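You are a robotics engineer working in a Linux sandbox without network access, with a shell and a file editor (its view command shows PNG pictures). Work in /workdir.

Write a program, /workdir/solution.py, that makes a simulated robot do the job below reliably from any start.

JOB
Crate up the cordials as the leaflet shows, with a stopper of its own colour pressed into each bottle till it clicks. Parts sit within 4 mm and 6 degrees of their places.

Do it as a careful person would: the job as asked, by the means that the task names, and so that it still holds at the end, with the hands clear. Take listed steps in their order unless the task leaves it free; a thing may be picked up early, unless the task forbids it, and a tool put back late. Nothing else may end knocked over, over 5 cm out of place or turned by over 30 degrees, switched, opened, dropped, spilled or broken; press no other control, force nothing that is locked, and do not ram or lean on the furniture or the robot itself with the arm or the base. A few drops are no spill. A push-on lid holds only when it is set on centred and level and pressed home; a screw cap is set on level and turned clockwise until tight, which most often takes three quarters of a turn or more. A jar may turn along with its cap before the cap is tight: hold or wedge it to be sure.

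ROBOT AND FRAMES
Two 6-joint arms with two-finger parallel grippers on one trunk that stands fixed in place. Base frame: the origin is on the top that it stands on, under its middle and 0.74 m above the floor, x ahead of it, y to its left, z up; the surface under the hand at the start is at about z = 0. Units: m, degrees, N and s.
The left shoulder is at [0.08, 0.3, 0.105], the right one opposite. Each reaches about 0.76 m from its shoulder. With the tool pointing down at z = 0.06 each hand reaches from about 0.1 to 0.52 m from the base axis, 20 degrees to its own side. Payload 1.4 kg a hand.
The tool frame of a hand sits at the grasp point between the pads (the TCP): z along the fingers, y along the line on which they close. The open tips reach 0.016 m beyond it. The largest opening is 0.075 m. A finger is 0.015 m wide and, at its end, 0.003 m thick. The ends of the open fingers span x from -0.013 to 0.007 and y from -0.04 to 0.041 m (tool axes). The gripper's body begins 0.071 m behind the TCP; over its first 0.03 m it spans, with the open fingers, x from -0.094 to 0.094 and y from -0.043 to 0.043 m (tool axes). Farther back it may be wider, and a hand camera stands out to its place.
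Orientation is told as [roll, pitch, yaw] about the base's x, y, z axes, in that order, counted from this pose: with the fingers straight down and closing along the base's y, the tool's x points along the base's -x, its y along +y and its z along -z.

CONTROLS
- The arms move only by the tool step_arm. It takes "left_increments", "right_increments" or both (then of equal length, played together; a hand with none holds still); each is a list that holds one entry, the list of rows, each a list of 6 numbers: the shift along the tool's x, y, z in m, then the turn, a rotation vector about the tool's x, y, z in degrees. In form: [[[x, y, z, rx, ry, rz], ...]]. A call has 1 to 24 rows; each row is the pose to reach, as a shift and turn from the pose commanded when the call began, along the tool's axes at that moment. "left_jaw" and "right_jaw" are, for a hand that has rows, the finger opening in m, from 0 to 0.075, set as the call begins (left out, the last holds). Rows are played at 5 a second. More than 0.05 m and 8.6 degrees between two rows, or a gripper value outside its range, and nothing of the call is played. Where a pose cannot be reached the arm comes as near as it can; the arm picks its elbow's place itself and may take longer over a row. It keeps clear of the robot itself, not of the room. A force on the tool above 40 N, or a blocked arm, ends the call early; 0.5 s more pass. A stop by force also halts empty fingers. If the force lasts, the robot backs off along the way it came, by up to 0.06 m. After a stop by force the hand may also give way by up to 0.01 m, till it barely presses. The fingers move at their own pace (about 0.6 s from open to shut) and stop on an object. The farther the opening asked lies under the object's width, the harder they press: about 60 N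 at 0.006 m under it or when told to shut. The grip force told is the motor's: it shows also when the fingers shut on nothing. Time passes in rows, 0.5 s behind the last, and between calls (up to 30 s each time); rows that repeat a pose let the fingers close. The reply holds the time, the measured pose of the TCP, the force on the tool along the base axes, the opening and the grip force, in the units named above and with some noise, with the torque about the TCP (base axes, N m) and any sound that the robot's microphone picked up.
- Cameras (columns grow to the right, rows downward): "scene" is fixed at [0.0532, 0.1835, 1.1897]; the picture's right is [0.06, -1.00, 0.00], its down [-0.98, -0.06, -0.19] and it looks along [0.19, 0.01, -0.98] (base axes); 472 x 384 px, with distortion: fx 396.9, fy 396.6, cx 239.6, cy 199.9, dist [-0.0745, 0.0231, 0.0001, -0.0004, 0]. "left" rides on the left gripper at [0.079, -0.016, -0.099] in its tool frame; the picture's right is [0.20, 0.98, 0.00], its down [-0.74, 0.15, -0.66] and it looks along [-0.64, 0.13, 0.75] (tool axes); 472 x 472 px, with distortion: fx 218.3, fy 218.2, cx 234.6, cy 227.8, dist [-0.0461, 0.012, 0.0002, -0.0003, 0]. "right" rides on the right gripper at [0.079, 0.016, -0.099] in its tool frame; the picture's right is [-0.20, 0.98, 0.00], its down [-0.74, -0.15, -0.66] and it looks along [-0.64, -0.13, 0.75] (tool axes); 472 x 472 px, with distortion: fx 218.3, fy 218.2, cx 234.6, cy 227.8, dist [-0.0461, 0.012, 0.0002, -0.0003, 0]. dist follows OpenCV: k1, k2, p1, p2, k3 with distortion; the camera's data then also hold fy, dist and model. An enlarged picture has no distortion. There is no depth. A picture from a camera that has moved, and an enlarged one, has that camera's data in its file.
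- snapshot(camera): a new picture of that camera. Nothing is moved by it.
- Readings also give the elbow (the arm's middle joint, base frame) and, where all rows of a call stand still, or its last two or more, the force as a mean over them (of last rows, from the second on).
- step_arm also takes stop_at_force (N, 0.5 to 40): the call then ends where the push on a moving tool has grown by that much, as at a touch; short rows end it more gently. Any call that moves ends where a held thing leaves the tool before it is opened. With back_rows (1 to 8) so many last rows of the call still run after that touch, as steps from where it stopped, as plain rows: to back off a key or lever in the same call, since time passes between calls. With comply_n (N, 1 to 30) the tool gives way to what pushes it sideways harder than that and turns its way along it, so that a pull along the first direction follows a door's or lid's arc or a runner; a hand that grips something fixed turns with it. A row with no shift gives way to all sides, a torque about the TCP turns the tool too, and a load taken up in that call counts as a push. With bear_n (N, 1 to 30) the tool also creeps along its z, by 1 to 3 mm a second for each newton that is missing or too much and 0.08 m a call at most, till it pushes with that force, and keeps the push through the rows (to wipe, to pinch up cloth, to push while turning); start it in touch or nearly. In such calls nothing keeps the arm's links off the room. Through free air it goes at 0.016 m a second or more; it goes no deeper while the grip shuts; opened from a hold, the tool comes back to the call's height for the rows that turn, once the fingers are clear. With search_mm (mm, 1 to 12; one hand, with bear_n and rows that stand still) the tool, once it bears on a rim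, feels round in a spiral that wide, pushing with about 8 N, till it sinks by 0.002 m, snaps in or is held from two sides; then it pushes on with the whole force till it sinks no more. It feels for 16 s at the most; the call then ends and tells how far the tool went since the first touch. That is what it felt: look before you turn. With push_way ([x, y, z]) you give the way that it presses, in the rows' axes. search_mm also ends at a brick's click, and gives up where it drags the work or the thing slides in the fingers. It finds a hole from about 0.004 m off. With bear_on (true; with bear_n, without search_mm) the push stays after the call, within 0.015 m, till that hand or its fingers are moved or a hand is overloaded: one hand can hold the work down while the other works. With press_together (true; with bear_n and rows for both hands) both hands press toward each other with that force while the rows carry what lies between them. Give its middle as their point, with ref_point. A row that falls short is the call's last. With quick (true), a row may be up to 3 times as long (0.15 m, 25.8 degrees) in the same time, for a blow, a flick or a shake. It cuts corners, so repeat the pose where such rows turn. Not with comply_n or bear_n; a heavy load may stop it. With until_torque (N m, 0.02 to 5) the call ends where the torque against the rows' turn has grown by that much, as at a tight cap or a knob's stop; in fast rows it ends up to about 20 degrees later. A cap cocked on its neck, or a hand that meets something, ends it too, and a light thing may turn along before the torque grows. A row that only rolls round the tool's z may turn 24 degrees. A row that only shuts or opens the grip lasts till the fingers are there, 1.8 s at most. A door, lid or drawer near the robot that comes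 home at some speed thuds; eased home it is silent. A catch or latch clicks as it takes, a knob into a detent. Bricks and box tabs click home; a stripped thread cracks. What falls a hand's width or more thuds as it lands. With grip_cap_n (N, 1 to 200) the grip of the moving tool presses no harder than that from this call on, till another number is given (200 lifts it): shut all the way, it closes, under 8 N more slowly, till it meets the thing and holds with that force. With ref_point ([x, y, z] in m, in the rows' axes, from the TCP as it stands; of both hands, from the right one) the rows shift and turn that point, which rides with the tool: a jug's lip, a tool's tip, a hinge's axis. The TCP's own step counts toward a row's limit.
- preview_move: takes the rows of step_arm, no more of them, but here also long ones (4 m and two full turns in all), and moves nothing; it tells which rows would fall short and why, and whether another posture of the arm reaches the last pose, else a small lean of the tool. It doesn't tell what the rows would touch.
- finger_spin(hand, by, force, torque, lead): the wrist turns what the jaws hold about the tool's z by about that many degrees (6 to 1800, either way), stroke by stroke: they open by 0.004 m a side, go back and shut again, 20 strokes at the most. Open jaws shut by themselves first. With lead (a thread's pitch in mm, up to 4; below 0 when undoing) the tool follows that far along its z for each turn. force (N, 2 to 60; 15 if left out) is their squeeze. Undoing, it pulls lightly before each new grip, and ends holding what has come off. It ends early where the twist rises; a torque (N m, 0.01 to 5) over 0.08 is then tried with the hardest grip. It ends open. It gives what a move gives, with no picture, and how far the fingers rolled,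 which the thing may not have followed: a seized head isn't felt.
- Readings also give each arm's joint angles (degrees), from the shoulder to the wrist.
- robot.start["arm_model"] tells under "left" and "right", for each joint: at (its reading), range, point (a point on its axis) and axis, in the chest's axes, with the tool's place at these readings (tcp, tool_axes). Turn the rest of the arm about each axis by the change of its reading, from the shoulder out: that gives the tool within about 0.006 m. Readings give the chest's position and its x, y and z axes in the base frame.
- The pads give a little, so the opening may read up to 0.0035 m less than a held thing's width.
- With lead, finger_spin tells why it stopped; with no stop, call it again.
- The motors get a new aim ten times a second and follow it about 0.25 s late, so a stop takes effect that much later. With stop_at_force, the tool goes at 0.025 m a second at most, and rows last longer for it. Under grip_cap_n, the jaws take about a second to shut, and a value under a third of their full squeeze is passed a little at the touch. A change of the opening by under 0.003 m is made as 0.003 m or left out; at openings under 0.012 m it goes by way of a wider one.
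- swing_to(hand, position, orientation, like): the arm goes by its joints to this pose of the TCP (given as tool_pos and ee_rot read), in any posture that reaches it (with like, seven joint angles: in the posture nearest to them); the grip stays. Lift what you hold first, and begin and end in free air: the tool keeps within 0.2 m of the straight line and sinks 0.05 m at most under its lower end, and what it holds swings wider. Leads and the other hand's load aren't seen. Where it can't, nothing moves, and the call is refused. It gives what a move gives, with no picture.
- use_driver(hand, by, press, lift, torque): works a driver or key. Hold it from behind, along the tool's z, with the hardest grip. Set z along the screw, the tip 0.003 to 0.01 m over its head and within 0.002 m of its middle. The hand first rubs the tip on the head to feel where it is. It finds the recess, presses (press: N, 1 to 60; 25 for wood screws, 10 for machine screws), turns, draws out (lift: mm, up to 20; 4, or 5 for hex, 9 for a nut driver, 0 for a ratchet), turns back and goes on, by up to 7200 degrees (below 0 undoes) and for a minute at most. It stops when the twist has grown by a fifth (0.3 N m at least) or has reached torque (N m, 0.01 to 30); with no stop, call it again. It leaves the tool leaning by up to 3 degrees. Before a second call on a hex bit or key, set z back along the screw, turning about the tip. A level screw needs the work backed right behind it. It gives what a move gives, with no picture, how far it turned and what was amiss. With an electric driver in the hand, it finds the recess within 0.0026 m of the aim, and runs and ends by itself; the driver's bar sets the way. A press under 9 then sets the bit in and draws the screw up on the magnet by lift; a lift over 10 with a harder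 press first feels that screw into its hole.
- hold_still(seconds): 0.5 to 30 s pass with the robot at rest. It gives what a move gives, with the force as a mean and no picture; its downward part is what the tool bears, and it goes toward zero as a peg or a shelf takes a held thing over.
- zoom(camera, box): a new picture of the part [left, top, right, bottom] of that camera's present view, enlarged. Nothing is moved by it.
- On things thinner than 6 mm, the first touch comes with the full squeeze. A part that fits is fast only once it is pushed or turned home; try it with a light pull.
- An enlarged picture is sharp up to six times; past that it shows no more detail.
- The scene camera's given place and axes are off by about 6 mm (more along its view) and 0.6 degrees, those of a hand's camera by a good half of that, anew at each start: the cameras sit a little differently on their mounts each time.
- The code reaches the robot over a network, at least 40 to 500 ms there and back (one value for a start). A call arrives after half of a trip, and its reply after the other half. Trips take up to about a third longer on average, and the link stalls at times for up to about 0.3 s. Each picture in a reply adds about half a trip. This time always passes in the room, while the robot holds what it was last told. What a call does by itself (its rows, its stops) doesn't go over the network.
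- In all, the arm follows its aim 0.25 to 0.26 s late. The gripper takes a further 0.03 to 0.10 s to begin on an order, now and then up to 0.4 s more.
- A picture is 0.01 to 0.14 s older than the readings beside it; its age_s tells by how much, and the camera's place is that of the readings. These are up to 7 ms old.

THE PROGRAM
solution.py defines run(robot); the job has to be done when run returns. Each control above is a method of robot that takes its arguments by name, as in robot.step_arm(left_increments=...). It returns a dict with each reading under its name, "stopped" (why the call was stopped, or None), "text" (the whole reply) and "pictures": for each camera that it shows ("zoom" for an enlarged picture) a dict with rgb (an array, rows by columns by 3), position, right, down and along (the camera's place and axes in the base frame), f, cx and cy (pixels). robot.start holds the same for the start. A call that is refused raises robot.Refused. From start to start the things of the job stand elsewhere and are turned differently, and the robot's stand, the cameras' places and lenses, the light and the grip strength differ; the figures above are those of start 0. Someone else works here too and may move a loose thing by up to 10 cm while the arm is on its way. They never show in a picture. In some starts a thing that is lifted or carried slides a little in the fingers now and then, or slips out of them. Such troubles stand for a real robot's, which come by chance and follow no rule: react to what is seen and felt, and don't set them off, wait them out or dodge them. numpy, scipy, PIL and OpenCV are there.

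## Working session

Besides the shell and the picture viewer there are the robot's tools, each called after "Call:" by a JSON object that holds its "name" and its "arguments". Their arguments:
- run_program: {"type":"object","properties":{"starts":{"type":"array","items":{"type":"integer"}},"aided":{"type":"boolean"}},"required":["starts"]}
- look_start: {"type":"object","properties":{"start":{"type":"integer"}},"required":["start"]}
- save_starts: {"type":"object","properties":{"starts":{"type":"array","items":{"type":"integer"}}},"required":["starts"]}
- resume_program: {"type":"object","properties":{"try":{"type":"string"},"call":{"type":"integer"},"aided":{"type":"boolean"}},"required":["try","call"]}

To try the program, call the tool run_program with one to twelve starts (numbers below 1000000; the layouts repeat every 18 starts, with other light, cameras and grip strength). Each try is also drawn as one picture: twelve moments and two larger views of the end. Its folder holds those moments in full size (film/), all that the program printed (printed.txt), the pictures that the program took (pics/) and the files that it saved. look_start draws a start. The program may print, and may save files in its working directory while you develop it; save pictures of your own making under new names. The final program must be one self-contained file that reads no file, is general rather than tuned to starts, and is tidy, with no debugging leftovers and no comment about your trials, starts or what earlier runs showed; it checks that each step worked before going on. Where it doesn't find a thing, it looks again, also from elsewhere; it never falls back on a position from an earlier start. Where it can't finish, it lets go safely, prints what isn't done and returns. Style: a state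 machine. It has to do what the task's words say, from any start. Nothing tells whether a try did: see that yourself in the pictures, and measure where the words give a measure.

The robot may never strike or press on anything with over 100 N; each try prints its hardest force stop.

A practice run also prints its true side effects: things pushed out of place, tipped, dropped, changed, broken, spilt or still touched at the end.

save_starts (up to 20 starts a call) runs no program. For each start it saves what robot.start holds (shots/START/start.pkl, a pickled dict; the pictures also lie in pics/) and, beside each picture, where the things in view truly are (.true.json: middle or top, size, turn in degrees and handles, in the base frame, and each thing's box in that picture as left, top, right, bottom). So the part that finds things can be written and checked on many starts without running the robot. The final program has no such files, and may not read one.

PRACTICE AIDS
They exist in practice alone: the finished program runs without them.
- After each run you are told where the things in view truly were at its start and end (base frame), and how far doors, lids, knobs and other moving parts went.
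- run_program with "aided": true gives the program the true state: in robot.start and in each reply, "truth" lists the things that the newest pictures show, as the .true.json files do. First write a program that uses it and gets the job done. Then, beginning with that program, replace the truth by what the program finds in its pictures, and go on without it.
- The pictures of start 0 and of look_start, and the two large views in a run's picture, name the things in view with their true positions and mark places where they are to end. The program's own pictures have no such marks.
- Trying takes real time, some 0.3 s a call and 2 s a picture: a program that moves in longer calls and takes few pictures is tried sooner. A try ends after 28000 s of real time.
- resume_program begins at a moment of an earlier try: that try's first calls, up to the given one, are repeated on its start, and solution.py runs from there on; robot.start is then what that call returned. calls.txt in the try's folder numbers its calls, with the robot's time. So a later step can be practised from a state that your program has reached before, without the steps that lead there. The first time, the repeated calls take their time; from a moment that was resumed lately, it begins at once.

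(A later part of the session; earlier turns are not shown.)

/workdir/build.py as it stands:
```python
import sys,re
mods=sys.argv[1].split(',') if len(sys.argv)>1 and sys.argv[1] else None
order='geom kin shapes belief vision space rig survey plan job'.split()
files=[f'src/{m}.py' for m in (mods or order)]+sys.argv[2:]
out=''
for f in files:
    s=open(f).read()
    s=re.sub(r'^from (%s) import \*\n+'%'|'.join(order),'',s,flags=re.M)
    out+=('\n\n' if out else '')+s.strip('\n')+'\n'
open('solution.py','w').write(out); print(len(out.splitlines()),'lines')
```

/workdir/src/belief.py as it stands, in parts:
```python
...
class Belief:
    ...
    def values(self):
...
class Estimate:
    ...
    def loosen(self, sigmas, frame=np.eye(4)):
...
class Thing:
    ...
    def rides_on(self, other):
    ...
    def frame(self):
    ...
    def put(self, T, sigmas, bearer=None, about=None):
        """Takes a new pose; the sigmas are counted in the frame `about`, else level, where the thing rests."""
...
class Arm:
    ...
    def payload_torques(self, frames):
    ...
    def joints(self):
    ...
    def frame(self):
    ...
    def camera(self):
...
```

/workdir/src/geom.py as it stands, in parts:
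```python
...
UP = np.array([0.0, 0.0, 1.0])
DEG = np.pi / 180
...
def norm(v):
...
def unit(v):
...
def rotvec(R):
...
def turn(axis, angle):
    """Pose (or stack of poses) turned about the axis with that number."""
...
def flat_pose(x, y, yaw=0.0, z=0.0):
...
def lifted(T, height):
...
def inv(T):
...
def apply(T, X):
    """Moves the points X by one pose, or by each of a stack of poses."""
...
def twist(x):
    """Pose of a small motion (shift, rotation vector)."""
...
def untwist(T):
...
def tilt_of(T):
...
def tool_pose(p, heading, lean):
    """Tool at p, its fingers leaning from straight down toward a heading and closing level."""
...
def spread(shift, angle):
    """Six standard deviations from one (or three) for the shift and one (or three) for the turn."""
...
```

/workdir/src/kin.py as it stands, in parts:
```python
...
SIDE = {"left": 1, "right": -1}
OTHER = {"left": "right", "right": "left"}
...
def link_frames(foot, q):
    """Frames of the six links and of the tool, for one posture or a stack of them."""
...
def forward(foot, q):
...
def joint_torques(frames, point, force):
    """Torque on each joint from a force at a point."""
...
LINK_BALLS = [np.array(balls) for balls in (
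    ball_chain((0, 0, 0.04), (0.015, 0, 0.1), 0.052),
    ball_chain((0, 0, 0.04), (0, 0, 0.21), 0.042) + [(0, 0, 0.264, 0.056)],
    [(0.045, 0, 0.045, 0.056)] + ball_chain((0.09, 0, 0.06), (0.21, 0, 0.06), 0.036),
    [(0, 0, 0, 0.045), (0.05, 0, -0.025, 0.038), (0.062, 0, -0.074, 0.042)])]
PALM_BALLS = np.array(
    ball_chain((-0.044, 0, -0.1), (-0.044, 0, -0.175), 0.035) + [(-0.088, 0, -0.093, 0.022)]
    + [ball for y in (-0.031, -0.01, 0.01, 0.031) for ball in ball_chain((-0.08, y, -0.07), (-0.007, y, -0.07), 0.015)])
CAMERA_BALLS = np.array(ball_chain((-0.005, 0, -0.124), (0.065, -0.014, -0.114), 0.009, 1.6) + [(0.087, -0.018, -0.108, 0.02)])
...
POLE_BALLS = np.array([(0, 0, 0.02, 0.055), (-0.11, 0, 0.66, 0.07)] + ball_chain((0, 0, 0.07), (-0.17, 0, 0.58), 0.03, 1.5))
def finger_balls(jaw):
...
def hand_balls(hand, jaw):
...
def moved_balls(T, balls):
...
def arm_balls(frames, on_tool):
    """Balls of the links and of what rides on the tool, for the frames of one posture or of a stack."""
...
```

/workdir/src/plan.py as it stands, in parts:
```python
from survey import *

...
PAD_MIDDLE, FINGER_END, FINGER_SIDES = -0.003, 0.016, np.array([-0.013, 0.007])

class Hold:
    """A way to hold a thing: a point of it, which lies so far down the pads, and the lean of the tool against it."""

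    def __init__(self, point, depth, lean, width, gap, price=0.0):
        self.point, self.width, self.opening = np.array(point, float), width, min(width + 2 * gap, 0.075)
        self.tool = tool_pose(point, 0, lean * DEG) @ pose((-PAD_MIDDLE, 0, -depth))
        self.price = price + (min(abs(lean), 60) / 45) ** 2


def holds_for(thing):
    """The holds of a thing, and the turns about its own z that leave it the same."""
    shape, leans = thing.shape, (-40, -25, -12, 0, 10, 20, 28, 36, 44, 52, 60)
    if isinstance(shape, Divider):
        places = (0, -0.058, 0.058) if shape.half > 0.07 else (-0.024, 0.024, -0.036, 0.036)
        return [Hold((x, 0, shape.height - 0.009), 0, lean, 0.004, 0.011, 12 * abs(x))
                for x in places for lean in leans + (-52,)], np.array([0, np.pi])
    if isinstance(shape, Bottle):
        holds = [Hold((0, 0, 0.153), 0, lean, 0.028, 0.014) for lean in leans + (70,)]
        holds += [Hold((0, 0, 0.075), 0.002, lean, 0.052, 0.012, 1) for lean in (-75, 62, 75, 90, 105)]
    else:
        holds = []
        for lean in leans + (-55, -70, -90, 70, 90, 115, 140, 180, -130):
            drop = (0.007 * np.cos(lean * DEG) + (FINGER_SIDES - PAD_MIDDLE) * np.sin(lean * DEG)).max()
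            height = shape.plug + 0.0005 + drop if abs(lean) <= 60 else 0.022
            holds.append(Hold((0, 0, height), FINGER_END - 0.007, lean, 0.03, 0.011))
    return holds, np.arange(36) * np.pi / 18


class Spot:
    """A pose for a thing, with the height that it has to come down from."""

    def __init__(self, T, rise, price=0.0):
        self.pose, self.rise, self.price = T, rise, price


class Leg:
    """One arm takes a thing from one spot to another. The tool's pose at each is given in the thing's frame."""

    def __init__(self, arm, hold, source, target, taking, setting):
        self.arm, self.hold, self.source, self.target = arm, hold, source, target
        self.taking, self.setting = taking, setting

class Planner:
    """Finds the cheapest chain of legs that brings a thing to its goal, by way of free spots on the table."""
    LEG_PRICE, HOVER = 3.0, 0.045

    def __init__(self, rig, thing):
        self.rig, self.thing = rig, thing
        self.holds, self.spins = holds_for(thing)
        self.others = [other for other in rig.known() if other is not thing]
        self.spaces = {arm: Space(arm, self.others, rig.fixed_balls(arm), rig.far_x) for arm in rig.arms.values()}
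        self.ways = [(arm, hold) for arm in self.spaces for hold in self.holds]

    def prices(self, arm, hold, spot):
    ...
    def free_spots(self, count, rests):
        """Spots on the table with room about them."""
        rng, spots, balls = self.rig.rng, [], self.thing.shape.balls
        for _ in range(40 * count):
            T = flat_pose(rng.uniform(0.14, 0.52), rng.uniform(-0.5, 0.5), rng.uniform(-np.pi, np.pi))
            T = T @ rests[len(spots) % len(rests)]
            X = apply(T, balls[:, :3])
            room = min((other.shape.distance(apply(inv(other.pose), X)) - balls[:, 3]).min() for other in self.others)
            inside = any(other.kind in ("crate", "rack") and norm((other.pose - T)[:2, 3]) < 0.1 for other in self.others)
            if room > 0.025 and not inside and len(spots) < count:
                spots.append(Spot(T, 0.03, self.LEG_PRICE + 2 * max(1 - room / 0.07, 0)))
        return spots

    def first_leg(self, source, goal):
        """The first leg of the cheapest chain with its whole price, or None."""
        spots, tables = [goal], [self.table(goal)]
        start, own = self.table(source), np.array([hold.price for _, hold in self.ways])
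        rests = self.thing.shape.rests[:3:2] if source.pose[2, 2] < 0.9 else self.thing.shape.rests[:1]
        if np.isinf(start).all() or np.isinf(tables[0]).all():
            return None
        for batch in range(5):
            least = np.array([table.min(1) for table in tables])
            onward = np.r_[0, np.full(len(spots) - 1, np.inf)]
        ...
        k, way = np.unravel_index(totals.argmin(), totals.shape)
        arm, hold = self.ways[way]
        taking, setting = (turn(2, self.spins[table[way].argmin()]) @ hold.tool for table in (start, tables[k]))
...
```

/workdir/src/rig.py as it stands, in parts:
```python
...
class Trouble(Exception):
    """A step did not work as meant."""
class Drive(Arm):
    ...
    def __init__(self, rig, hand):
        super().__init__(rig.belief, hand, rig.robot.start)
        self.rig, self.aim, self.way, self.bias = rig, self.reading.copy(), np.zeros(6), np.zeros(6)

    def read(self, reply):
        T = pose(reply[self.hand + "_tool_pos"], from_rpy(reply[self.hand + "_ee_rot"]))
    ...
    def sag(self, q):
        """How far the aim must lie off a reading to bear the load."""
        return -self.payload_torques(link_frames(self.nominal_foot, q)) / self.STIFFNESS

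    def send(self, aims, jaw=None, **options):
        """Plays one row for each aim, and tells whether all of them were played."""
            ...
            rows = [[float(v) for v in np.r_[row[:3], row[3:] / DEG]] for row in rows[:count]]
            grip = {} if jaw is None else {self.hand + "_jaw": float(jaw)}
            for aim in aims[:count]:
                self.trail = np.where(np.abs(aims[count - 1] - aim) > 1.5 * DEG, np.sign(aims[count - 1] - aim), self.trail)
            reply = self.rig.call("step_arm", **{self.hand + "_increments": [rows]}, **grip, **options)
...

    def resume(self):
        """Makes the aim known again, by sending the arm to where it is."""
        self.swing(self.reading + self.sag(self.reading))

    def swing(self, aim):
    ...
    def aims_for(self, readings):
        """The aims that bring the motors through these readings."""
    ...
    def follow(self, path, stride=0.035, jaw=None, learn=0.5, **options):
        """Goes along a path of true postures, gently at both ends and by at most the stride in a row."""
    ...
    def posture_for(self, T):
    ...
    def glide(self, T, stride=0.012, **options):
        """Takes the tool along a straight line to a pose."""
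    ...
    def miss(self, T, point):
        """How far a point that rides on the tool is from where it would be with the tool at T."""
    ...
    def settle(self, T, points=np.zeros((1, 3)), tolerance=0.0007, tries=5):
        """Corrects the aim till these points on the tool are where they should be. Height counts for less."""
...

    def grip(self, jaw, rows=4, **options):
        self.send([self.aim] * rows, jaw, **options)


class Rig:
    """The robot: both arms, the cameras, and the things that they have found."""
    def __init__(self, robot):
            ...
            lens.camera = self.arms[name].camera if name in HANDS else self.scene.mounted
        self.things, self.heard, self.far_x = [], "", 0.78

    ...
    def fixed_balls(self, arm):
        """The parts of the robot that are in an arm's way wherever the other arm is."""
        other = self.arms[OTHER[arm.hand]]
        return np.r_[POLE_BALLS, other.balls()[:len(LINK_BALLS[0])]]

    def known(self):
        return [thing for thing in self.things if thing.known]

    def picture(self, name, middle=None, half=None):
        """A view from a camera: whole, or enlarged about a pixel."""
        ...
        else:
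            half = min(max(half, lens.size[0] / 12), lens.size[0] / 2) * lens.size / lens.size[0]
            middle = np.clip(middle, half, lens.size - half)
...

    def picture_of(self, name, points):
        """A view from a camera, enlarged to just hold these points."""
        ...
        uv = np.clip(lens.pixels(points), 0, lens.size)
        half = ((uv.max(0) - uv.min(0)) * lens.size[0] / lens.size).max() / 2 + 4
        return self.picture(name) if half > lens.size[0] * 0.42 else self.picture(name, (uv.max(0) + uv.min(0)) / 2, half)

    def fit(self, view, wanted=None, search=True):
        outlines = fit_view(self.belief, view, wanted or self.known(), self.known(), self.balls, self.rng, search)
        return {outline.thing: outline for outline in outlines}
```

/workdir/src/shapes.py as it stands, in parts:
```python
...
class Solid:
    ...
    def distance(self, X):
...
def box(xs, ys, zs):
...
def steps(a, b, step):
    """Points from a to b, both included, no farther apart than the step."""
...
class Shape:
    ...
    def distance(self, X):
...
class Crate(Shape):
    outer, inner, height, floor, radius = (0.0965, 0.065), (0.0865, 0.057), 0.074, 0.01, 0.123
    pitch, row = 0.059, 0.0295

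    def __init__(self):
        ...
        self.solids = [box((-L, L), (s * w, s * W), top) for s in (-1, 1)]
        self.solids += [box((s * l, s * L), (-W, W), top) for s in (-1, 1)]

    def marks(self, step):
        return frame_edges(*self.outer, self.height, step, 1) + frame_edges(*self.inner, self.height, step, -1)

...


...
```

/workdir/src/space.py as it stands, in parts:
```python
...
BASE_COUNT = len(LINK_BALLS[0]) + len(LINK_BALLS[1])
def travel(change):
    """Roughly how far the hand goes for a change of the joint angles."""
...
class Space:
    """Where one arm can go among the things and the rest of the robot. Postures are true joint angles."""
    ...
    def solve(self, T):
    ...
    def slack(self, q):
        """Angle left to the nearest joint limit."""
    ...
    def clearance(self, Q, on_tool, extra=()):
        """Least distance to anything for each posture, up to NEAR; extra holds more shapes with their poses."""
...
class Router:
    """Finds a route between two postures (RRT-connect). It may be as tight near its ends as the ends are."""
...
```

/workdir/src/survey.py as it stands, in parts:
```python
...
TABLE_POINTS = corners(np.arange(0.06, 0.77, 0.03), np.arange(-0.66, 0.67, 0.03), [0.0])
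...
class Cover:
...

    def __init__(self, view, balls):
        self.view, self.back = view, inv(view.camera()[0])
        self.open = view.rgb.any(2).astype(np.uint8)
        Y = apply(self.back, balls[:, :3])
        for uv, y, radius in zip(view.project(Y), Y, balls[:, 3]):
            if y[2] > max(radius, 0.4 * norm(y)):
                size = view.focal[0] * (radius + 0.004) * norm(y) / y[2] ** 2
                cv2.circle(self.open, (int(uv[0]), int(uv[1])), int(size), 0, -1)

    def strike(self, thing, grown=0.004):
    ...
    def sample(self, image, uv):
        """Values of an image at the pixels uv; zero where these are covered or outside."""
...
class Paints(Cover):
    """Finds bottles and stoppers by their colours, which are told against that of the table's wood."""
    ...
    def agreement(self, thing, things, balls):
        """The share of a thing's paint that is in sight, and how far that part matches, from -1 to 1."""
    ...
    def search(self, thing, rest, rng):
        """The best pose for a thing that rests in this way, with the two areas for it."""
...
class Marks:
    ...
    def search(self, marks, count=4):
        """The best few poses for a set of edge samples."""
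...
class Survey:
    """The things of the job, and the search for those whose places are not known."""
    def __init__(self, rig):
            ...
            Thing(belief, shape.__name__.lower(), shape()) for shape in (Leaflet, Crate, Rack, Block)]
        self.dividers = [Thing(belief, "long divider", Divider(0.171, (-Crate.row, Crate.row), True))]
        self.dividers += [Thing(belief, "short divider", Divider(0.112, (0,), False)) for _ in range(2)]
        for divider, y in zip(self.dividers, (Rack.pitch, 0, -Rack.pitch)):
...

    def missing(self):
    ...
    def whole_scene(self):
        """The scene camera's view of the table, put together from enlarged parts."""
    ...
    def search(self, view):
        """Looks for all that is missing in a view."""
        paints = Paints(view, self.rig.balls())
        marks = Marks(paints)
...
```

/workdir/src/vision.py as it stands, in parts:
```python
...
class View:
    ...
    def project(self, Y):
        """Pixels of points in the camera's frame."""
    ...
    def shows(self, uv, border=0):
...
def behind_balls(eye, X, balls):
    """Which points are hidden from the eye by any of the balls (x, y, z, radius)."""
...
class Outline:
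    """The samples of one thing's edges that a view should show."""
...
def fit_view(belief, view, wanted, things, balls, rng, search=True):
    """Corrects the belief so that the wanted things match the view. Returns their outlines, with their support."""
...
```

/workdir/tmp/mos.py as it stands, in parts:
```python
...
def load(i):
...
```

```bash
cd /workdir; ./py - <<'E'
s=open('build.py').read().replace('survey plan job','survey look plan job'); open('build.py','w').write(s)
s=open('src/rig.py').read()
s=s.replace('''        self.rig, self.aim, self.way, self.bias = rig, self.reading.copy(), np.zeros(6), np.zeros(6)
''','''        self.rig, self.aim, self.way, self.bias = rig, self.reading.copy(), np.zeros(6), np.zeros(6)
        self.push, self.opening = 0.0, self.jaw
''')
s=s.replace('''        """How far the aim must lie off a reading to bear the load."""
        return -self.payload_torques(link_frames(self.nominal_foot, q)) / self.STIFFNESS
''','''        """How far the aim must lie off a reading to bear the load and to push straight down."""
        frames = link_frames(self.nominal_foot, q + self.zero.value)
        pads = apply(frames[6], (-0.003, 0, 0.009))
        return -(self.payload_torques(frames) + joint_torques(frames, pads, self.push * UP)) / self.STIFFNESS
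''')
s=s.replace('''        """Makes the aim known again, by sending the arm to where it is."""
''','''        """Makes the aim known again, by sending the arm to where it is."""
        self.push = 0.0
''')
s=s.replace('''            grip = {} if jaw is None else {self.hand + "_jaw": float(jaw)}
''','''            grip = {} if jaw is None else {self.hand + "_jaw": float(jaw)}
            self.opening = self.opening if jaw is None else jaw
''')
s=s.replace('''    def grip(self, jaw, rows=4, **options):
        self.send([self.aim] * rows, jaw, **options)
''','''    def grip(self, jaw, rows=5, **options):
        self.send([self.aim] * rows, jaw, **options)

    def on_tool(self, jaw=0.0):
        """Balls of the hand, as open as it is or is to be, and of what it holds."""
        balls = hand_balls(self.hand, max(jaw, self.jaw))
        return np.r_[balls, moved_balls(self.load.place.value, self.load.shape.balls)] if self.load else balls
''')
s=s.replace('''        self.things, self.heard, self.far_x = [], "", 0.78''','''        self.things, self.heard, self.far_x, self.woods = [], "", 0.78, {}''')
s=s.replace('''            half = min(max(half, lens.size[0] / 12), lens.size[0] / 2) * lens.size / lens.size[0]''','''            half = np.clip(half, lens.size[0] / 12, lens.size[0] / 2) * lens.size / lens.size[0]''')
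s=s.replace('''        half = ((uv.max(0) - uv.min(0)) * lens.size[0] / lens.size).max() / 2 + 4
''','''        least = lens.size[0] / 2 * lens.focal[0] / norm(points.mean(0) - lens.camera()[0][:3, 3]) / 4000
        half = max(((uv.max(0) - uv.min(0)) * lens.size[0] / lens.size).max() / 2 + 4, least)
''')
s=s.replace('''        outlines = fit_view(self.belief, view, wanted or self.known(), self.known(), self.balls, self.rng, search)
''','''        wanted = wanted or [thing for thing in self.known() if thing.kind not in ("leaflet", "rack")]
        outlines = fit_view(self.belief, view, wanted, self.known(), self.balls, self.rng, search)
''')
s=s.replace('''    def known(self):
        return [thing''','''    def other(self, arm):
        return self.arms[OTHER[arm.hand]]

    def known(self):
        return [thing''').replace('''        other = self.arms[OTHER[arm.hand]]
        return np.r_[POLE_BALLS, other.balls()[:len(LINK_BALLS[0])]]''','''        return np.r_[POLE_BALLS, self.other(arm).balls()[:len(LINK_BALLS[0])]]''')
open('src/rig.py','w').write(s)

s=open('src/survey.py').read()
s=s.replace('''    def __init__(self, view, balls):
        super().__init__(view, balls)
        log = cv2.GaussianBlur(np.log(view.rgb.astype(np.float32) + 10), (0, 0), 0.8)
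        Y = apply(self.back, TABLE_POINTS)
        uv = view.project(Y[Y[:, 2] > 0.05])
        uv = uv[self.sample(self.open, uv) > 0].astype(int)
        table = log[uv[:, 1], uv[:, 0]] if len(uv) > 20 else log.reshape(-1, 3)[::50]
        red, green, blue = np.moveaxis(log - np.median(table, 0), -1, 0)
''','''    def __init__(self, view, rig):
        super().__init__(view, rig.balls())
        log = cv2.GaussianBlur(np.log(view.rgb.astype(np.float32) + 10), (0, 0), 0.8)
        Y = apply(self.back, TABLE_POINTS)
        uv = view.project(Y[Y[:, 2] > 0.05])
        uv = uv[self.sample(self.open, uv) > 0].astype(int)
        wood = rig.woods[view.camera] = np.r_[rig.woods.get(view.camera, np.zeros((0, 3))), log[uv[:, 1], uv[:, 0]]][:6000]
        red, green, blue = np.moveaxis(log - np.float32(np.median(wood if len(wood) else log[0], 0)), -1, 0)
''')
s=s.replace("paints = Paints(view, self.rig.balls())","paints = Paints(view, self.rig)")
open('src/survey.py','w').write(s)

s=open('src/shapes.py').read()
s=s.replace('''    pitch, row = 0.059, 0.0295
''','''    pitch, row, mass = 0.059, 0.0295, 0.3
''').replace('''        self.solids += [box((s * l, s * L), (-W, W), top) for s in (-1, 1)]
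''','''        self.solids += [box((s * l, s * L), (-W, W), top) for s in (-1, 1)]
        self.balls = np.array([(x, y, z, 0.005) for x in steps(0.005 - L, L - 0.005, 0.02) for y in steps(0.005 - W, W - 0.005, 0.02)
                               for z in (0.005, 0.036, 0.069) if abs(x) > l or abs(y) > w])
''')
open('src/shapes.py','w').write(s)
E
cat > src/look.py <<'E'
from survey import *

# ---------------------------------------------------------------- getting about and looking

HOME = np.radians([0, -15, -25, -15, 0, 0])
ABOVE_BOTTLES, ABOVE_ALL = 0.2, 0.29


def sample_points(thing):
    """A few points spread over a thing's outside."""
    corners = np.concatenate([solid.corners for solid in thing.shape.solids])
    return apply(thing.pose, corners[::max(len(corners) // 12, 1)])


class Pilot:
    """Takes the arms from place to place through free air."""

    def __init__(self, rig):
        self.rig = rig

    def space(self, arm, floor=0.0, robot_balls=None):
        things = [thing for thing in self.rig.known() if not (arm.load and thing.rides_on(arm.load))]
        robot_balls = np.r_[POLE_BALLS, self.rig.other(arm).balls()] if robot_balls is None else robot_balls
        return Space(arm, things, robot_balls, self.rig.far_x, floor)

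    def ascent(self, arm, q, height):
        """Postures from q straight up, the tool leaning out as far as it must, till the hand is above a height."""
        space, T, path, extra = self.space(arm), forward(arm.foot.value, q), [q], 0.0
        while (arm_balls(link_frames(space.foot, path[-1]), arm.on_tool())[BASE_COUNT:] @ [0, 0, 1, -1]).min() < height:
            T, leans = lifted(T, 0.02), extra + np.arange(0, 14) * DEG
            Q = space.solve(pose(T[:3, 3]) @ turn(2, q[0]) @ turn(1, -leans) @ turn(2, -q[0]) @ pose(R=T[:3, :3]))
            if np.isnan(Q).all():
                break
            k = np.isnan(Q[:, 0]).argmin()
            extra = leans[k]
            path.append(Q[k])
        return np.array(path)

    def rise(self, arm):
        """Lifts a hand clear of all that may stand on the table, before any of it is known."""
        path = self.ascent(arm, arm.joints, ABOVE_ALL)
        if len(path) > 1:
            arm.follow(path, 0.02)

    def overhead(self, arm, q):
        """A posture over q that is clear of the bottles, as far as there is room."""
        path = self.ascent(arm, q, ABOVE_BOTTLES)
        room = self.space(arm).clearance(path, arm.on_tool())
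        return path[np.flatnonzero(room >= min(room[0], 0.02))[-1]]

    def route(self, arm, q, jaw=None, floor=0.0):
        upright = arm.load.place.value[:3, :3] @ arm.load.pose[2, :3] if arm.load and self.keeps_level(arm, q) else None
        for margin in (0.025, 0.014):
            router = Router(self.space(arm, floor), arm.on_tool(jaw or 0.0), self.rig.rng, upright, margin)
            path = router.route(arm.joints, q, 60 if margin > 0.02 else 300)
            if path is not None:
                return path
        return None

    @staticmethod
    def keeps_level(arm, q):
        """Whether what the arm holds is to stay as it is against the vertical."""
        return forward(arm.foot.value, q)[2, :3] @ arm.pose[2, :3] > np.cos(12 * DEG)

    def go(self, arm, q, jaw=None, floor=0.0):
        path, other = self.route(arm, q, jaw, floor), self.rig.other(arm)
        if path is None and other.load is None:
            aside = self.route(other, HOME + np.eye(6)[0] * SIDE[other.hand] * 50 * DEG)
            if aside is not None:
                other.follow(aside)
                path = self.route(arm, q, jaw, floor)
        if path is None:
            raise Trouble(f"the {arm.hand} arm finds no free way")
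        if not arm.follow(path, 0.025 if arm.load else 0.04, jaw):
            raise Trouble(f"the {arm.hand} arm was stopped on its way")

    def fly(self, arm, q, jaw=None):
        """Takes an empty hand up over the bottles, and on to a posture."""
        over = self.overhead(arm, arm.joints)
        if travel(over - arm.joints) > 0.01:
            self.go(arm, over)
        self.go(arm, q, jaw)


class Lookout:
    """Puts the cameras where they see what matters, and holds the belief against their pictures."""

    def __init__(self, rig, pilot, survey):
        self.rig, self.pilot, self.survey = rig, pilot, survey

    def high_postures(self, arm, floor, robot_balls=None, count=1500):
        """Free postures at random."""
        Q = self.rig.rng.uniform(np.radians([-115, -60, -55, -100, -50, -80]), np.radians([115, 70, 45, -8, 50, 80]), (count, 6))
        Q[:, 0] = Q[:, 0] * 0.85 - 15 * DEG * SIDE[arm.hand]
        Q[:, 3] = np.clip(self.rig.rng.uniform(-75, 25, count) * DEG - Q[:, 1] - Q[:, 2], -120 * DEG, -8 * DEG)
        space = self.pilot.space(arm, floor, robot_balls)
        return Q[(space.slack(Q) > 0) & (space.clearance(Q, hand_balls(arm.hand, 0.075)) >= space.NEAR)]

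    def shade(self, arm, Q, X):
        """For each posture: which points the arm would hide from the scene camera."""
        balls = arm_balls(link_frames(arm.foot.value, Q), PALM_BALLS[::3] + [0, 0, 0, 0.025])
        return np.array([behind_balls(self.rig.scene.value[:3, 3], X, b) for b in balls])

    def sight(self, arm, Q, X, balls):
        """For each posture: how near its camera would see each point, as one over the distance."""
        lens, own = self.rig.lenses[arm.hand], moved_balls(inv(arm.mount.value), finger_balls(0.075)[::2] * [1, 1, 1, 1.5])
        cameras, seen = forward(arm.foot.value, Q) @ arm.mount.value, []
        for C, Y in zip(cameras, apply(inv(cameras), X)):
            ok = (Y[:, 2] > 0.12) & lens.shows(lens.project(Y), 25)
            if ok.any():
                ok[ok] = ~behind_balls(np.zeros(3), Y[ok], own) & ~behind_balls(C[:3, 3], X[ok], balls)
            seen.append(ok / np.maximum(norm(Y), 0.25))
        return np.array(seen)

    def uncover(self, arm, X, weights):
        """Moves an arm to where it hides the least of these points from the scene camera."""
        swivel, shoulder, elbow = (angles.ravel() * DEG for angles in np.meshgrid(range(-120, 121, 15), (-50, -25, 0), (-45, -15, 15)))
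        Q = np.c_[swivel, shoulder, elbow, np.clip(-60 * DEG - shoulder - elbow, -2, -0.15), np.zeros((len(swivel), 2))]
        space = self.pilot.space(arm, ABOVE_ALL - 0.02)
        Q = Q[space.clearance(Q, arm.on_tool()) > 0.025]
        for q in Q[np.argsort(self.shade(arm, Q, X) @ weights + 0.01 * weights.sum() * travel(Q - arm.joints))][:4]:
            path = self.pilot.route(arm, q, floor=ABOVE_ALL - 0.04)
            if path is not None:
                arm.follow(path, 0.04)
                return

    def calibrate(self, arm, count=7):
        """Looks at the table from postures that are unlike each other, which tells the errors of the arm."""
        X = np.array([thing.middle for thing in self.rig.known() if thing.kind not in ("leaflet", "rack")])
        Q = self.high_postures(arm, ABOVE_BOTTLES, count=4000)
        worth = self.sight(arm, Q, X, self.rig.other(arm).balls()).sum(1)
        apart = np.full(len(Q), 1.0)
        for _ in range(count):
            k = np.argmax(np.sqrt(worth) * apart - 0.3 * travel(Q - arm.joints))
            apart = np.minimum(apart, norm((Q - Q[k]) * [0.8, 0.8, 0.8, 0.8, 1, 0.7]))
            path = self.pilot.route(arm, Q[k], floor=ABOVE_BOTTLES - 0.02)
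            if path is not None and arm.follow(path, 0.04):
                view = self.rig.picture(arm.hand)
                Paints(view, self.rig)
                self.rig.fit(view)

    def stand_by(self, arm, busy, X, also):
        """Posts an arm clear of the other one's busy postures, with its camera on the points X."""
        other = self.rig.other(arm)
        balls = arm_balls(link_frames(other.foot.value, busy), PALM_BALLS[::3] + [0, 0, 0, 0.025])
        keep_off = np.r_[POLE_BALLS, balls.reshape(-1, 4) + [0, 0, 0, 0.02]]
        Q = self.high_postures(arm, ABOVE_BOTTLES - 0.02, keep_off, 2500)
        if self.pilot.space(arm, ABOVE_BOTTLES - 0.04, keep_off).clearance(arm.joints[None], arm.on_tool())[0] > 0.015:
            Q = np.r_[[arm.joints], Q]
        if not len(Q):
            raise Trouble(f"the {arm.hand} arm finds no room")
        rays = unit(X.mean(0) - (forward(arm.foot.value, Q) @ arm.mount.value)[:, :3, 3])
        across = norm(np.cross(rays, unit(X.mean(0) - self.rig.scene.value[:3, 3])))
        worth = np.sqrt(self.sight(arm, Q, X, balls[-1]).mean(1) / 3) * (0.4 + 0.6 * across) * (rays[:, 2] < -0.2)
        Q, worth = Q[worth >= np.sort(worth)[-80:][0]], worth[worth >= np.sort(worth)[-80:][0]]
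        worth -= self.shade(arm, Q, X).mean(1) + 0.3 * self.shade(arm, Q, also).mean(1)
        q = Q[np.argmax(worth + 0.15 * (travel(Q - arm.joints) < 0.001))]
        if travel(q - arm.joints) > 0.001:
            self.pilot.fly(arm, q, 0.075)

    def verdict(self, thing, outline, paints):
        """Whether a view bears a thing's pose out (1), gainsays it (-1) or can't tell (0)."""
        if thing.flavour:
            seen, match = paints.agreement(thing, self.rig.known(), self.rig.balls())
            return 0 if seen < 0.25 else 1 if match > 0.2 else -1 if match < -0.2 else 0
        return 0 if outline is None or len(outline.edge) < 15 else 1 if outline.support > 0.45 else -1 if outline.support < 0.3 else 0

    def look(self, things, cameras, X=None):
        """Fits the belief to enlarged pictures of some things, and sums the verdicts on each of them."""
        X = np.concatenate([sample_points(thing) for thing in things]) if X is None else X
        verdicts = dict.fromkeys(things, 0)
        for name in cameras:
            lens = self.rig.lenses[name]
            if max(len(Outline(lens, thing, self.rig.known(), self.rig.balls()).edge) for thing in things) < 6:
                continue
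            Y = apply(inv(lens.camera()[0]), X)
            view = self.rig.picture_of(name, (X[Y[:, 2] > 0.03, None] + corners(*[(-0.012, 0.012)] * 3)).reshape(-1, 3))
            outlines, paints = self.rig.fit(view), Paints(view, self.rig)
            for thing in things:
                verdicts[thing] += self.verdict(thing, outlines.get(thing), paints)
        return verdicts
E
./py - <<'E'
s=open('src/plan.py').read().replace('from survey import *','from look import *')
a=s.index('class Hold'); b=s.index('class Planner')
s=s[:a]+'''class Hold:
    """A way to hold a thing: a point of it, which lies so far down the pads, and the lean of the tool against it."""

    def __init__(self, point, depth, lean, width, gap, price=0.0, heading=0):
        self.point, self.width, self.opening = np.array(point, float), width, min(width + 2 * gap, 0.075)
        self.tool = tool_pose(point, heading * DEG, lean * DEG) @ pose((-PAD_MIDDLE, 0, -depth))
        self.price = price + (min(abs(lean), 60) / 45) ** 2


def holds_for(thing):
    """The holds of a thing, and the turns about its own z that leave it the same."""
    shape, leans = thing.shape, (-40, -25, -12, 0, 10, 20, 28, 36, 44, 52, 60)
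    if isinstance(shape, Crate):
        walls = [((0, s * 0.061, 0.074), 0.008, 0) for s in (-1, 1)]
        walls += [((s * 0.0915, y, 0.074), 0.01, 90) for s in (-1, 1) for y in (-0.028, 0.028)]
        return [Hold(point, -0.002, lean, width, 0.01, 0, heading + flip)
                for point, width, heading in walls for flip in (0, 180) for lean in leans], np.zeros(1)
    if isinstance(shape, Divider):
        places = (0, -0.058, 0.058) if shape.half > 0.07 else (-0.022, 0.022, -0.034, 0.034)
        return [Hold((x, 0, shape.height - down), 0, lean, 0.004, 0.009, 12 * abs(x))
                for x in places for down in (0.006, 0.02) for lean in leans], np.array([0, np.pi])
    if isinstance(shape, Bottle):
        holds = [Hold((0, 0, 0.153), 0, lean, 0.028, 0.014) for lean in leans + (70, 80)]
        holds += [Hold((0, 0, 0.075), 0.002, lean, 0.052, 0.012, 1) for lean in (-75, 62, 75, 90, 105)]
    else:
        holds = []
        for lean in leans + (-55, -70, -90, 70, 90, 115, 140, 180, -130):
            drop = (0.007 * np.cos(lean * DEG) + (FINGER_SIDES - PAD_MIDDLE) * np.sin(lean * DEG)).max()
            height = shape.plug + 0.0005 + drop if abs(lean) <= 60 else 0.022
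            holds.append(Hold((0, 0, height), FINGER_END - 0.007, lean, 0.03, 0.011))
    return holds, np.arange(36) * np.pi / 18


class Spot:
    """A pose for a thing, counted from what bears it there, with the height that it has to come down from."""

    def __init__(self, local, rise, bearer=None, price=0.0):
        self.local, self.rise, self.bearer, self.price = local, rise, bearer, price

    @property
    def pose(self):
        return self.bearer.pose @ self.local if self.bearer else self.local


class Leg:
    """One arm takes a thing from one spot to another. At each, the hold is turned about the thing's z."""

    def __init__(self, thing, way, source, target, turns, price):
        self.thing, (self.arm, self.hold), self.source, self.target = thing, way, source, target
        self.taking, self.setting, self.price = *turn(2, turns), price


'''+s[b:]
s=s.replace('LEG_PRICE, HOVER = 3.0, 0.045','LEG_PRICE, HOVER = 3.0, 0.035')
s=s.replace('''if other is not thing]
        self.spaces''','''if not other.rides_on(thing)]
        self.spaces''')
s=s.replace('''        self.ways = [(arm, hold) for arm in self.spaces for hold in self.holds]
''','''        self.ways = [(arm, hold) for arm in self.spaces for hold in self.holds if self.fits(arm, hold)]

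    def fits(self, arm, hold):
        """Whether the hand, but for its fingers, keeps off the thing that it holds."""
        balls = moved_balls(hold.tool, hand_balls(arm.hand, 0)[:len(PALM_BALLS) + len(CAMERA_BALLS)])
        return (self.thing.shape.distance(balls[:, :3]) - balls[:, 3]).min() > 0.003
''')
s=s.replace("Spot(T, 0.03, self.LEG_PRICE","Spot(T, 0.02, None, self.LEG_PRICE")
s=s.replace('''        """The first leg of the cheapest chain with its whole price, or None."""''','''        """The first leg of the cheapest chain, with the price of the whole chain, or None."""''')
a=s.index("        arm, hold = self.ways[way]")
s=s[:a]+'''        turns = self.spins[[start[way].argmin(), tables[k][way].argmin()]]
        return Leg(self.thing, self.ways[way], source, spots[k], turns, totals.min())
'''
open('src/plan.py','w').write(s)
E
```

```text
(no output)
```

```bash
cd /workdir; cat > src/job.py <<'E'
from plan import *

# ---------------------------------------------------------------- the job


class Place(Spot):
    """Where a part belongs. On its way down the part meets guides at the entry heights."""

    def __init__(self, kind, flavour, local, bearer, entries, most_push):
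        super().__init__(local, entries[0] + 0.006, bearer)
        self.kind, self.flavour, self.entries, self.most_push, self.thing = kind, flavour, entries, most_push, None


class Job:
    """The state machine: each state does one step, checks it, and returns the next state."""
    HOVER = Planner.HOVER

    def __init__(self, robot):
        self.rig = Rig(robot)
        self.survey, self.pilot = Survey(self.rig), Pilot(self.rig)
        self.lookout = Lookout(self.rig, self.pilot, self.survey)
        self.crate, self.leg, self.stages, self.troubles = self.survey.crate, None, [], 0

    def run(self):
        state = self.prepare
        while state:
            try:
                state = state()
            except Trouble as trouble:
                print("Trouble:", trouble)
                state = None

    # -- getting to know the table

    def prepare(self):
        rig = self.rig
        for arm in rig.arms.values():
            self.pilot.rise(arm)
        for arm in rig.arms.values():
            self.lookout.uncover(arm, TABLE_POINTS, np.exp(-norm(TABLE_POINTS - [0.35, 0, 0]) ** 4 / 0.6 ** 4))
        self.survey.search(self.survey.whole_scene())
        if self.survey.missing():
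            raise Trouble(f"missing {[t.name for t in self.survey.missing()]}")
        for arm in rig.arms.values():
            self.lookout.calibrate(arm)
        self.lay_out()
        return self.choose

    def lay_out(self):
        """The places in the leaflet's order. The row that is farther from the nearer arm is the back row."""
        crate = self.crate
        foot = min((arm.foot.value[:3, 3] for arm in self.rig.arms.values()), key=lambda p: norm(p - crate.middle))
        far_x, far_y = np.where(apply(inv(crate.pose), foot)[:2] > 0, -1, 1)
        self.stages = [[Place("long divider", None, pose(UP * Crate.floor), crate, (0.064,), 9)],
                       [Place("short divider", None, flat_pose(side * Crate.row, 0, np.pi / 2, Crate.floor), crate,
                              (0.086, 0.064, 0.0445), 9) for side in (far_x, -far_x)]]
        for row in (far_y, -far_y):
            self.stages.append([Place("bottle", ("apple", "rhubarb", "plum")[k * row],
                                      pose((k * Crate.pitch, row * Crate.row, Crate.floor)), crate, (0.086, 0.064), 6)
                                for k in (far_x, 0, -far_x)])
        self.stages.append([Place("stopper", cell.flavour, pose(UP * 0.15), None, (0.015,), 33)
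                            for cell in self.stages[2] + self.stages[3]])

    def places(self):
        return [place for stage in self.stages for place in stage]

    # -- choosing the next move

    def source_of(self, thing):
        return Spot(thing.pose, 0.02)

    def best_leg(self, place):
        used = [other.thing for other in self.places()]
        legs = [Planner(self.rig, thing).first_leg(self.source_of(thing), place) for thing in self.rig.known()
                if (thing.kind, thing.flavour) == (place.kind, place.flavour) and thing not in used]
        return min(filter(None, legs), key=lambda leg: leg.price, default=None)

    def choose(self):
        for cell, mouth in zip(self.stages[2] + self.stages[3], self.stages[4]):
            mouth.bearer = cell.thing
        wanting = next(filter(None, ([place for place in stage if not place.thing] for stage in self.stages)), None)
        if not wanting:
            return self.finish
        for place in wanting:
            self.leg = self.best_leg(place)
            if self.leg:
                return self.approach
        raise Trouble(f"no way to bring the {wanting[0].kind} to its place")

    # -- moving one thing

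    def taking_pose(self, height=0.0):
        return lifted(self.leg.thing.pose @ self.leg.taking @ self.leg.hold.tool, height)

    def setting_pose(self, height=0.0):
        leg = self.leg
        tool = inv(leg.thing.place.value) if leg.arm.load else leg.hold.tool
        return lifted(leg.target.pose @ leg.setting @ tool, height)

    def target_points(self):
        leg = self.leg
        reach = 0.02 if leg.thing.kind == "stopper" else 0.04
        return apply(leg.target.pose, corners((-reach, reach), (-reach, reach), leg.target.rise + np.array([-reach, reach]) / 2))

    def approach(self):
        leg, arm = self.leg, self.leg.arm
        hover, goal = arm.posture_for(np.array([self.taking_pose(self.HOVER), self.setting_pose(leg.target.rise)]))
        over = self.pilot.overhead(arm, hover)
        busy = np.r_[[arm.joints, over], np.linspace(hover, goal, 5)]
        self.lookout.stand_by(self.rig.other(arm), busy, self.target_points(), sample_points(leg.thing))
        self.pilot.fly(arm, over, leg.hold.opening)
        self.pilot.go(arm, hover)
        return self.grasp

    def grasp(self):
        leg, arm, thing = self.leg, self.leg.arm, self.leg.thing
        thing.place.loosen(spread([0.002, 0.002, 0], 0), inv(thing.pose) @ pose(thing.middle))
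        if self.lookout.look([thing], (arm.hand, "scene"))[thing] <= 0:
            raise Trouble(f"the {thing.name} is not where it was")
        arm.settle(self.taking_pose(self.HOVER), tolerance=0.002)
        arm.glide(self.taking_pose(), 0.008)
        self.lookout.look([thing], (arm.hand,))
        arm.settle(self.taking_pose(), tolerance=0.001)
        in_hand = inv(arm.pose) @ thing.pose @ leg.taking
        arm.grip(0.0)
        if abs(arm.jaw - leg.hold.width + 0.001) > 0.004:
            raise Trouble(f"the fingers did not close on the {thing.name}")
        pads = pose(apply(inv(leg.hold.tool), leg.hold.point))
        off = untwist(inv(pads) @ in_hand @ leg.hold.tool @ pads) * [1, 0, 1, 0, 1, 0]
        thing.put(arm.pose @ pads @ twist(off) @ inv(pads) @ inv(leg.hold.tool),
                  spread([0.0015, 0.0003, 0.0015], np.radians([0.7, 2, 0.7])), arm, arm.pose @ pads)
        arm.load = thing
        return self.carry

    def carry(self):
        leg, arm, thing = self.leg, self.leg.arm, self.leg.thing
        arm.glide(lifted(arm.pose, 0.028), 0.008)
        self.lookout.look([thing], (arm.hand, "scene"))
        for extra in (0.012, 0.006, 0):
            q = self.pilot.space(arm).solve(self.setting_pose(leg.target.rise + extra))
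            if not np.isnan(q).any():
                self.pilot.go(arm, q)
                return self.lower
        raise Trouble(f"the {thing.name} can't be brought to its place as it is held")

    def key_points(self):
        """The points of the held thing that have to be in line, in the tool's frame."""
        half = getattr(self.leg.thing.shape, "half", 0.0)
        return apply(self.leg.thing.place.value, [(-half, 0, 0), (half, 0, 0)])

    def height(self):
        """How far the held thing is above its place."""
        return self.leg.arm.miss(self.setting_pose(), self.key_points())[:, 2].mean()

    def measure(self):
        leg, arm = self.leg, self.leg.arm
        things = [leg.thing] + ([leg.target.bearer] if leg.target.bearer else [])
        X = np.r_[sample_points(leg.thing), self.target_points()]
        return self.lookout.look(things, (arm.hand, OTHER[arm.hand], "scene"), X)

    def lower(self):
        leg, arm = self.leg, self.leg.arm
        for attempt in range(3):
            for _ in range(3):
                self.measure()
                off = norm(arm.miss(self.setting_pose(leg.target.rise), self.key_points())).max()
                arm.settle(self.setting_pose(leg.target.rise), self.key_points())
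                if off < 0.003:
                    break
            if self.descend():
                return self.release
            arm.push = 0.0
            arm.glide(self.setting_pose(leg.target.rise), learn=0)
        raise Trouble(f"the {leg.thing.name} does not go into its place")

    def descend(self):
        """Lowers the held thing step by step, pushing where it is held up. Tells whether it has come home."""
        arm, target = self.leg.arm, self.leg.target
        entries, most_push = (target.entries, target.most_push) if isinstance(target, Place) else ((), 3)
        wanted = self.height()
        for _ in range(60):
            height = self.height()
            held_up = height - wanted > 0.002
            if held_up and arm.push >= (most_push if height > 0.003 or most_push > 20 else 3):
                return height < 0.003
            arm.push = arm.push + 3 if held_up else arm.push if most_push > 20 else 0.0
            near = [entry for entry in (*entries, 0) if entry - 0.005 < height]
            wanted = height - 0.004 if held_up or not near else max(height - 0.018, min(near[0] + 0.002, height - 0.004))
            arm.glide(self.setting_pose(wanted), 0.006, learn=0.5 * (not held_up and wanted > max(entries, default=0.003)))
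        return False

    def release(self):
        leg, arm, thing = self.leg, self.leg.arm, self.leg.thing
        arm.push = 0.0
        arm.glide(arm.pose, learn=0)
        arm.load = None
        arm.send(arm.aims_for([arm.reading]) * 4, leg.hold.opening)
        thing.put(leg.target.pose @ leg.setting, spread([0.001, 0.001, 0.002], np.radians([0.7, 0.7, 0.5])), leg.target.bearer)
        arm.glide(lifted(arm.pose, self.HOVER), 0.01)
        self.lookout.look([thing], (arm.hand, OTHER[arm.hand]))
        if isinstance(leg.target, Place):
            leg.target.thing = thing
        return self.choose

    def finish(self):
        for arm in self.rig.arms.values():
            self.pilot.fly(arm, HOME + np.eye(6)[0] * SIDE[arm.hand] * 40 * DEG)
        print("All done.")


def run(robot):
    Job(robot).run()
E
cat > tmp/trace.py <<'E'


# ---- dev trace
import functools as _ft
np.set_printoptions(precision=1, suppress=True, linewidth=220)
_log = open('log.txt', 'w'); _S = {'t': 0, 'truth': [], 'job': None, 'n': 0, 'pic': 0}; _marks = []
def note(*a): print('%4d %4.0fs' % (_S['n'], _S['t']), *a, file=_log, flush=True)
_FL = dict(purple='plum', yellow='apple', pink='rhubarb', plum='plum', apple='apple', rhubarb='rhubarb')
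def _tname(x):
    n = x['name'].split(); return n[-1] if n[-1] in ('crate', 'rack', 'block', 'leaflet') else x['name'] if n[-1] == 'divider' else _FL.get(n[0], '') + ' ' + n[-1]
def _err(t):
    xs = [x for x in _S['truth'] if _tname(x) == t.name]
    if not xs or not t.known: return ''
    x = min(xs, key=lambda x: norm(x['centre'] - t.middle)); return 'err%s tilt %.1f/%.0f' % ((t.middle - x['centre']) * 1e3, tilt_of(t.pose) / DEG, x.get('tilt', -1))
def _wrap(cls, name, after):
    f = getattr(cls, name)
    @_ft.wraps(f)
    def g(self, *a, **k):
        r = f(self, *a, **k); after(self, r, *a, **k); return r
    setattr(cls, name, g)
def _call(rig, r, name, **k):
    _S['n'] += 1; _S['t'] = r.get('time_s', _S['t']); _S['pic'] += len(r.get('pictures', {}))
    if r.get('pictures') and 'truth' in r: _S['truth'] = r['truth']['things'] if isinstance(r['truth'], dict) else r['truth']
    if r.get('stopped'): note('STOPPED', r['stopped'][:150])
    for l in r['text'].splitlines():
        if any(w in l for w in ('sound', 'click', 'thud', 'heard', 'reach')): note('TEXT', l[:150])
_wrap(Rig, 'call', _call)
def _fit(rig, r, view, wanted=None, search=True):
    j = _S['job']; cam = next(n for n, l in rig.lenses.items() if l.camera == view.camera)
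    if wanted: return
    _marks.append((_S['n'], cam, {t.name: (o.uv, o.trust) for t, o in [(type('T', (), {'name': t.name + str(k)}), o) for k, (t, o) in enumerate(r.items()) if hasattr(o, 'trust')]}))
    if j.leg:
        ts = [j.leg.thing] + ([j.leg.target.bearer] if j.leg.target.bearer and j.leg.arm.load else [])
        s = ' | '.join('%s n%d s%.2f %s' % (t.kind, len(r[t].edge), r[t].support, _err(t)) for t in ts if t in r)
        if j.leg.arm.load: s += ' miss %s' % (j.leg.arm.miss(j.setting_pose(), j.key_points()).mean(0) * 1e3)
        note('  fit', cam, s)
    else: note('  fit', cam, ' '.join('%.2f' % o.support for o in r.values()))
_wrap(Rig, 'fit', _fit)
def _glide(arm, r, T, *a, **k):
    j = _S['job']; P = j.key_points() if arm.load else np.zeros((1, 3))
    note('    glide', arm.hand[0], 'miss', arm.miss(T, P).mean(0) * 1e3, 'h %.1f' % (j.height() * 1e3) if arm.load else '', 'push', arm.push, 'F', arm.force.round(), 'jaw %.1f' % (arm.jaw * 1e3), 'tilt %.1f' % (norm(rotvec((inv(T) @ arm.pose)[:3, :3])) / DEG))
_wrap(Drive, 'glide', _glide)
_wrap(Pilot, 'go', lambda p, r, arm, q, *a, **k: note('   go', arm.hand, (q / DEG).round(), 'miss', arm.miss(forward(arm.foot.value, q), np.zeros((1, 3)))[0] * 1e3, 'bias', (arm.bias / DEG)))
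_wrap(Lookout, 'look', lambda l, r, *a, **k: note('  verdict', {t.name: v for t, v in r.items()}))
def _state(name):
    f = getattr(Job, name)
    @_ft.wraps(f)
    def g(self, *a):
        _S['job'] = self; l = self.leg
        note(name.upper(), *([l.thing.name, l.thing.middle * 1e3, l.arm.hand, 'lean %.0f' % (np.arctan2(l.hold.tool[0, 2], -l.hold.tool[2, 2]) / DEG), l.hold.point * 1e3, 'price %.1f' % l.price, 'to', l.target.pose[:3, 3] * 1e3] if name == 'approach' else []))
        if name == 'choose' and l is None:
            for t in self.rig.known(): note('   ', t.name, t.middle * 1e3, _err(t))
            for a_ in self.rig.arms.values(): note('   zero', a_.zero.value / DEG, 'mount', untwist(inv(a_.nominal_mount) @ a_.mount.value) * np.repeat([1e3, 1 / DEG], 3), 'sd', np.sqrt(np.diag(self.rig.belief.covariance)[a_.mount.rows][:3]) * 1e3)
        try: return f(self, *a)
        except Trouble as e: note('TROUBLE', e); raise
    setattr(Job, name, g)
for _n in 'prepare search choose approach grasp carry lower press release verify inspect recover finish give_up'.split():
    if hasattr(Job, _n): _state(_n)
_run0 = run
def run(robot):
    try: _run0(robot)
    finally:
        __import__('pickle').dump(_marks, open('marks.pkl', 'wb')); print('pictures', _S['pic'], 'time', _S['t'])
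E
./py build.py "" tmp/trace.py tmp/recorder.py; ./py -c "import solution"; ./py - <<'E'
import json
print(json.load(open('/workdir/shots/11/pics/000_scene.true.json'))['things'][0])
E
```

```text
2112 lines
{'name': 'cordial crate', 'centre': [0.398, 0.111, 0.037], 'size': [0.193, 0.13, 0.074], 'yaw': -163.0, 'tilt': 0, 'foot_top_z': [0.0, 0.074], 'box': [217, 160, 306, 252]}
```

Call:
{"name": "run_program", "arguments": {"starts": [11], "aided": true}}

```text
start 11: the program ran to its end; ended at 103 s after 41 calls; force stops 0; side effects: none; picture: runs/014_start11/film.png
truly, at the start (base frame, m): cordial crate middle [0.398, 0.111, 0.037], turned -163.0 degrees; long divider middle [0.427, 0.33, 0.055], turned -104.0 degrees; short divider middle [0.33, 0.354, 0.055], turned -104.0 degrees; short divider middle [0.379, 0.342, 0.055], turned -104.0 degrees; plum cordial bottle middle [0.315, -0.198, 0.083], turned -136.0 degrees; apple cordial bottle middle [0.567, -0.269, 0.083], turned -46.0 degrees; rhubarb cordial bottle middle [0.4, -0.295, 0.083], turned 163.0 degrees; rhubarb cordial bottle middle [0.161, -0.066, 0.083], turned -50.0 degrees; apple cordial bottle middle [0.335, -0.1, 0.083], turned 65.0 degrees; plum cordial bottle middle [0.537, -0.077, 0.083], turned -50.0 degrees; purple stopper middle [0.31, -0.283, 0.015], turned -179.0 degrees; yellow stopper middle [0.165, 0.169, 0.015], turned -39.0 degrees; pink stopper middle [0.458, -0.039, 0.015], turned -67.0 degrees; pink stopper middle [0.139, 0.11, 0.015], turned 27.0 degrees; yellow stopper middle [0.236, -0.186, 0.015], turned 81.0 degrees; purple stopper middle [0.498, 0.332, 0.015], turned -93.0 degrees
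truly, at the end (base frame, m): cordial crate middle [0.398, 0.111, 0.037], turned -163.0 degrees; long divider middle [0.427, 0.33, 0.055], turned -104.0 degrees; short divider middle [0.33, 0.354, 0.055], turned -104.0 degrees; short divider middle [0.379, 0.342, 0.055], turned -104.0 degrees; plum cordial bottle middle [0.315, -0.198, 0.083], turned -136.0 degrees; apple cordial bottle middle [0.567, -0.269, 0.083], turned -46.0 degrees; rhubarb cordial bottle middle [0.4, -0.295, 0.083], turned 163.0 degrees; rhubarb cordial bottle middle [0.161, -0.066, 0.083], turned -50.0 degrees; apple cordial bottle middle [0.335, -0.1, 0.083], turned 65.0 degrees; plum cordial bottle middle [0.537, -0.077, 0.083], turned -50.0 degrees; purple stopper middle [0.31, -0.283, 0.015], turned -179.0 degrees; yellow stopper middle [0.165, 0.169, 0.015], turned -39.0 degrees; pink stopper middle [0.458, -0.039, 0.015], turned -67.0 degrees; pink stopper middle [0.139, 0.11, 0.015], turned 27.0 degrees; yellow stopper middle [0.236, -0.186, 0.015], turned 81.0 degrees; purple stopper middle [0.498, 0.332, 0.015], turned -93.0 degrees
pictures 20 time 101.5
Traceback (most recent call last):
  File "solution.py", line 2109, in run
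    try: _run(r)
         ~~~~^^^
  File "solution.py", line 2088, in run
    try: _run0(robot)
         ~~~~~^^^^^^^
  File "solution.py", line 2027, in run
    Job(robot).run()
    ~~~~~~~~~~~~~~^^
  File "solution.py", line 1843, in run
    state = state()
  File "solution.py", line 2081, in g
    try: return f(self, *a)
                ~^^^^^^^^^^
  File "solution.py", line 1860, in prepare
    self.lookout.calibrate(arm)
    ~~~~~~~~~~~~~~~~~~~~~~^^^^^
  File "solution.py", line 1641, in calibrate
    if path is not None and arm.follow(path, 0.04):
                            ~~~~~~~~~~^^^^^^^^^^^^
  File "solution.py", line 1104, in follow
    played = self.send(aims + aims[-1:], jaw, **options)
  File "solution.py", line 1063, in send
    reply = self.rig.call("step_arm", **{self.hand + "_increments": [rows]}, **grip, **options)
  File "solution.py", line 2046, in g
    r = f(self, *a, **k); after(self, r, *a, **k); return r
  File "solution.py", line 1165, in call
    reply = getattr(self.robot, name)(**arguments)
  File "solution.py", line 2100, in f
    try: r = getattr(s._r, name)(**kw)
             ~~~~~~~~~~~~~~~~~~~^^^^^^
Refused: row 1 steps farther than a row can; nothing moved
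calls 42 cpu 10
```

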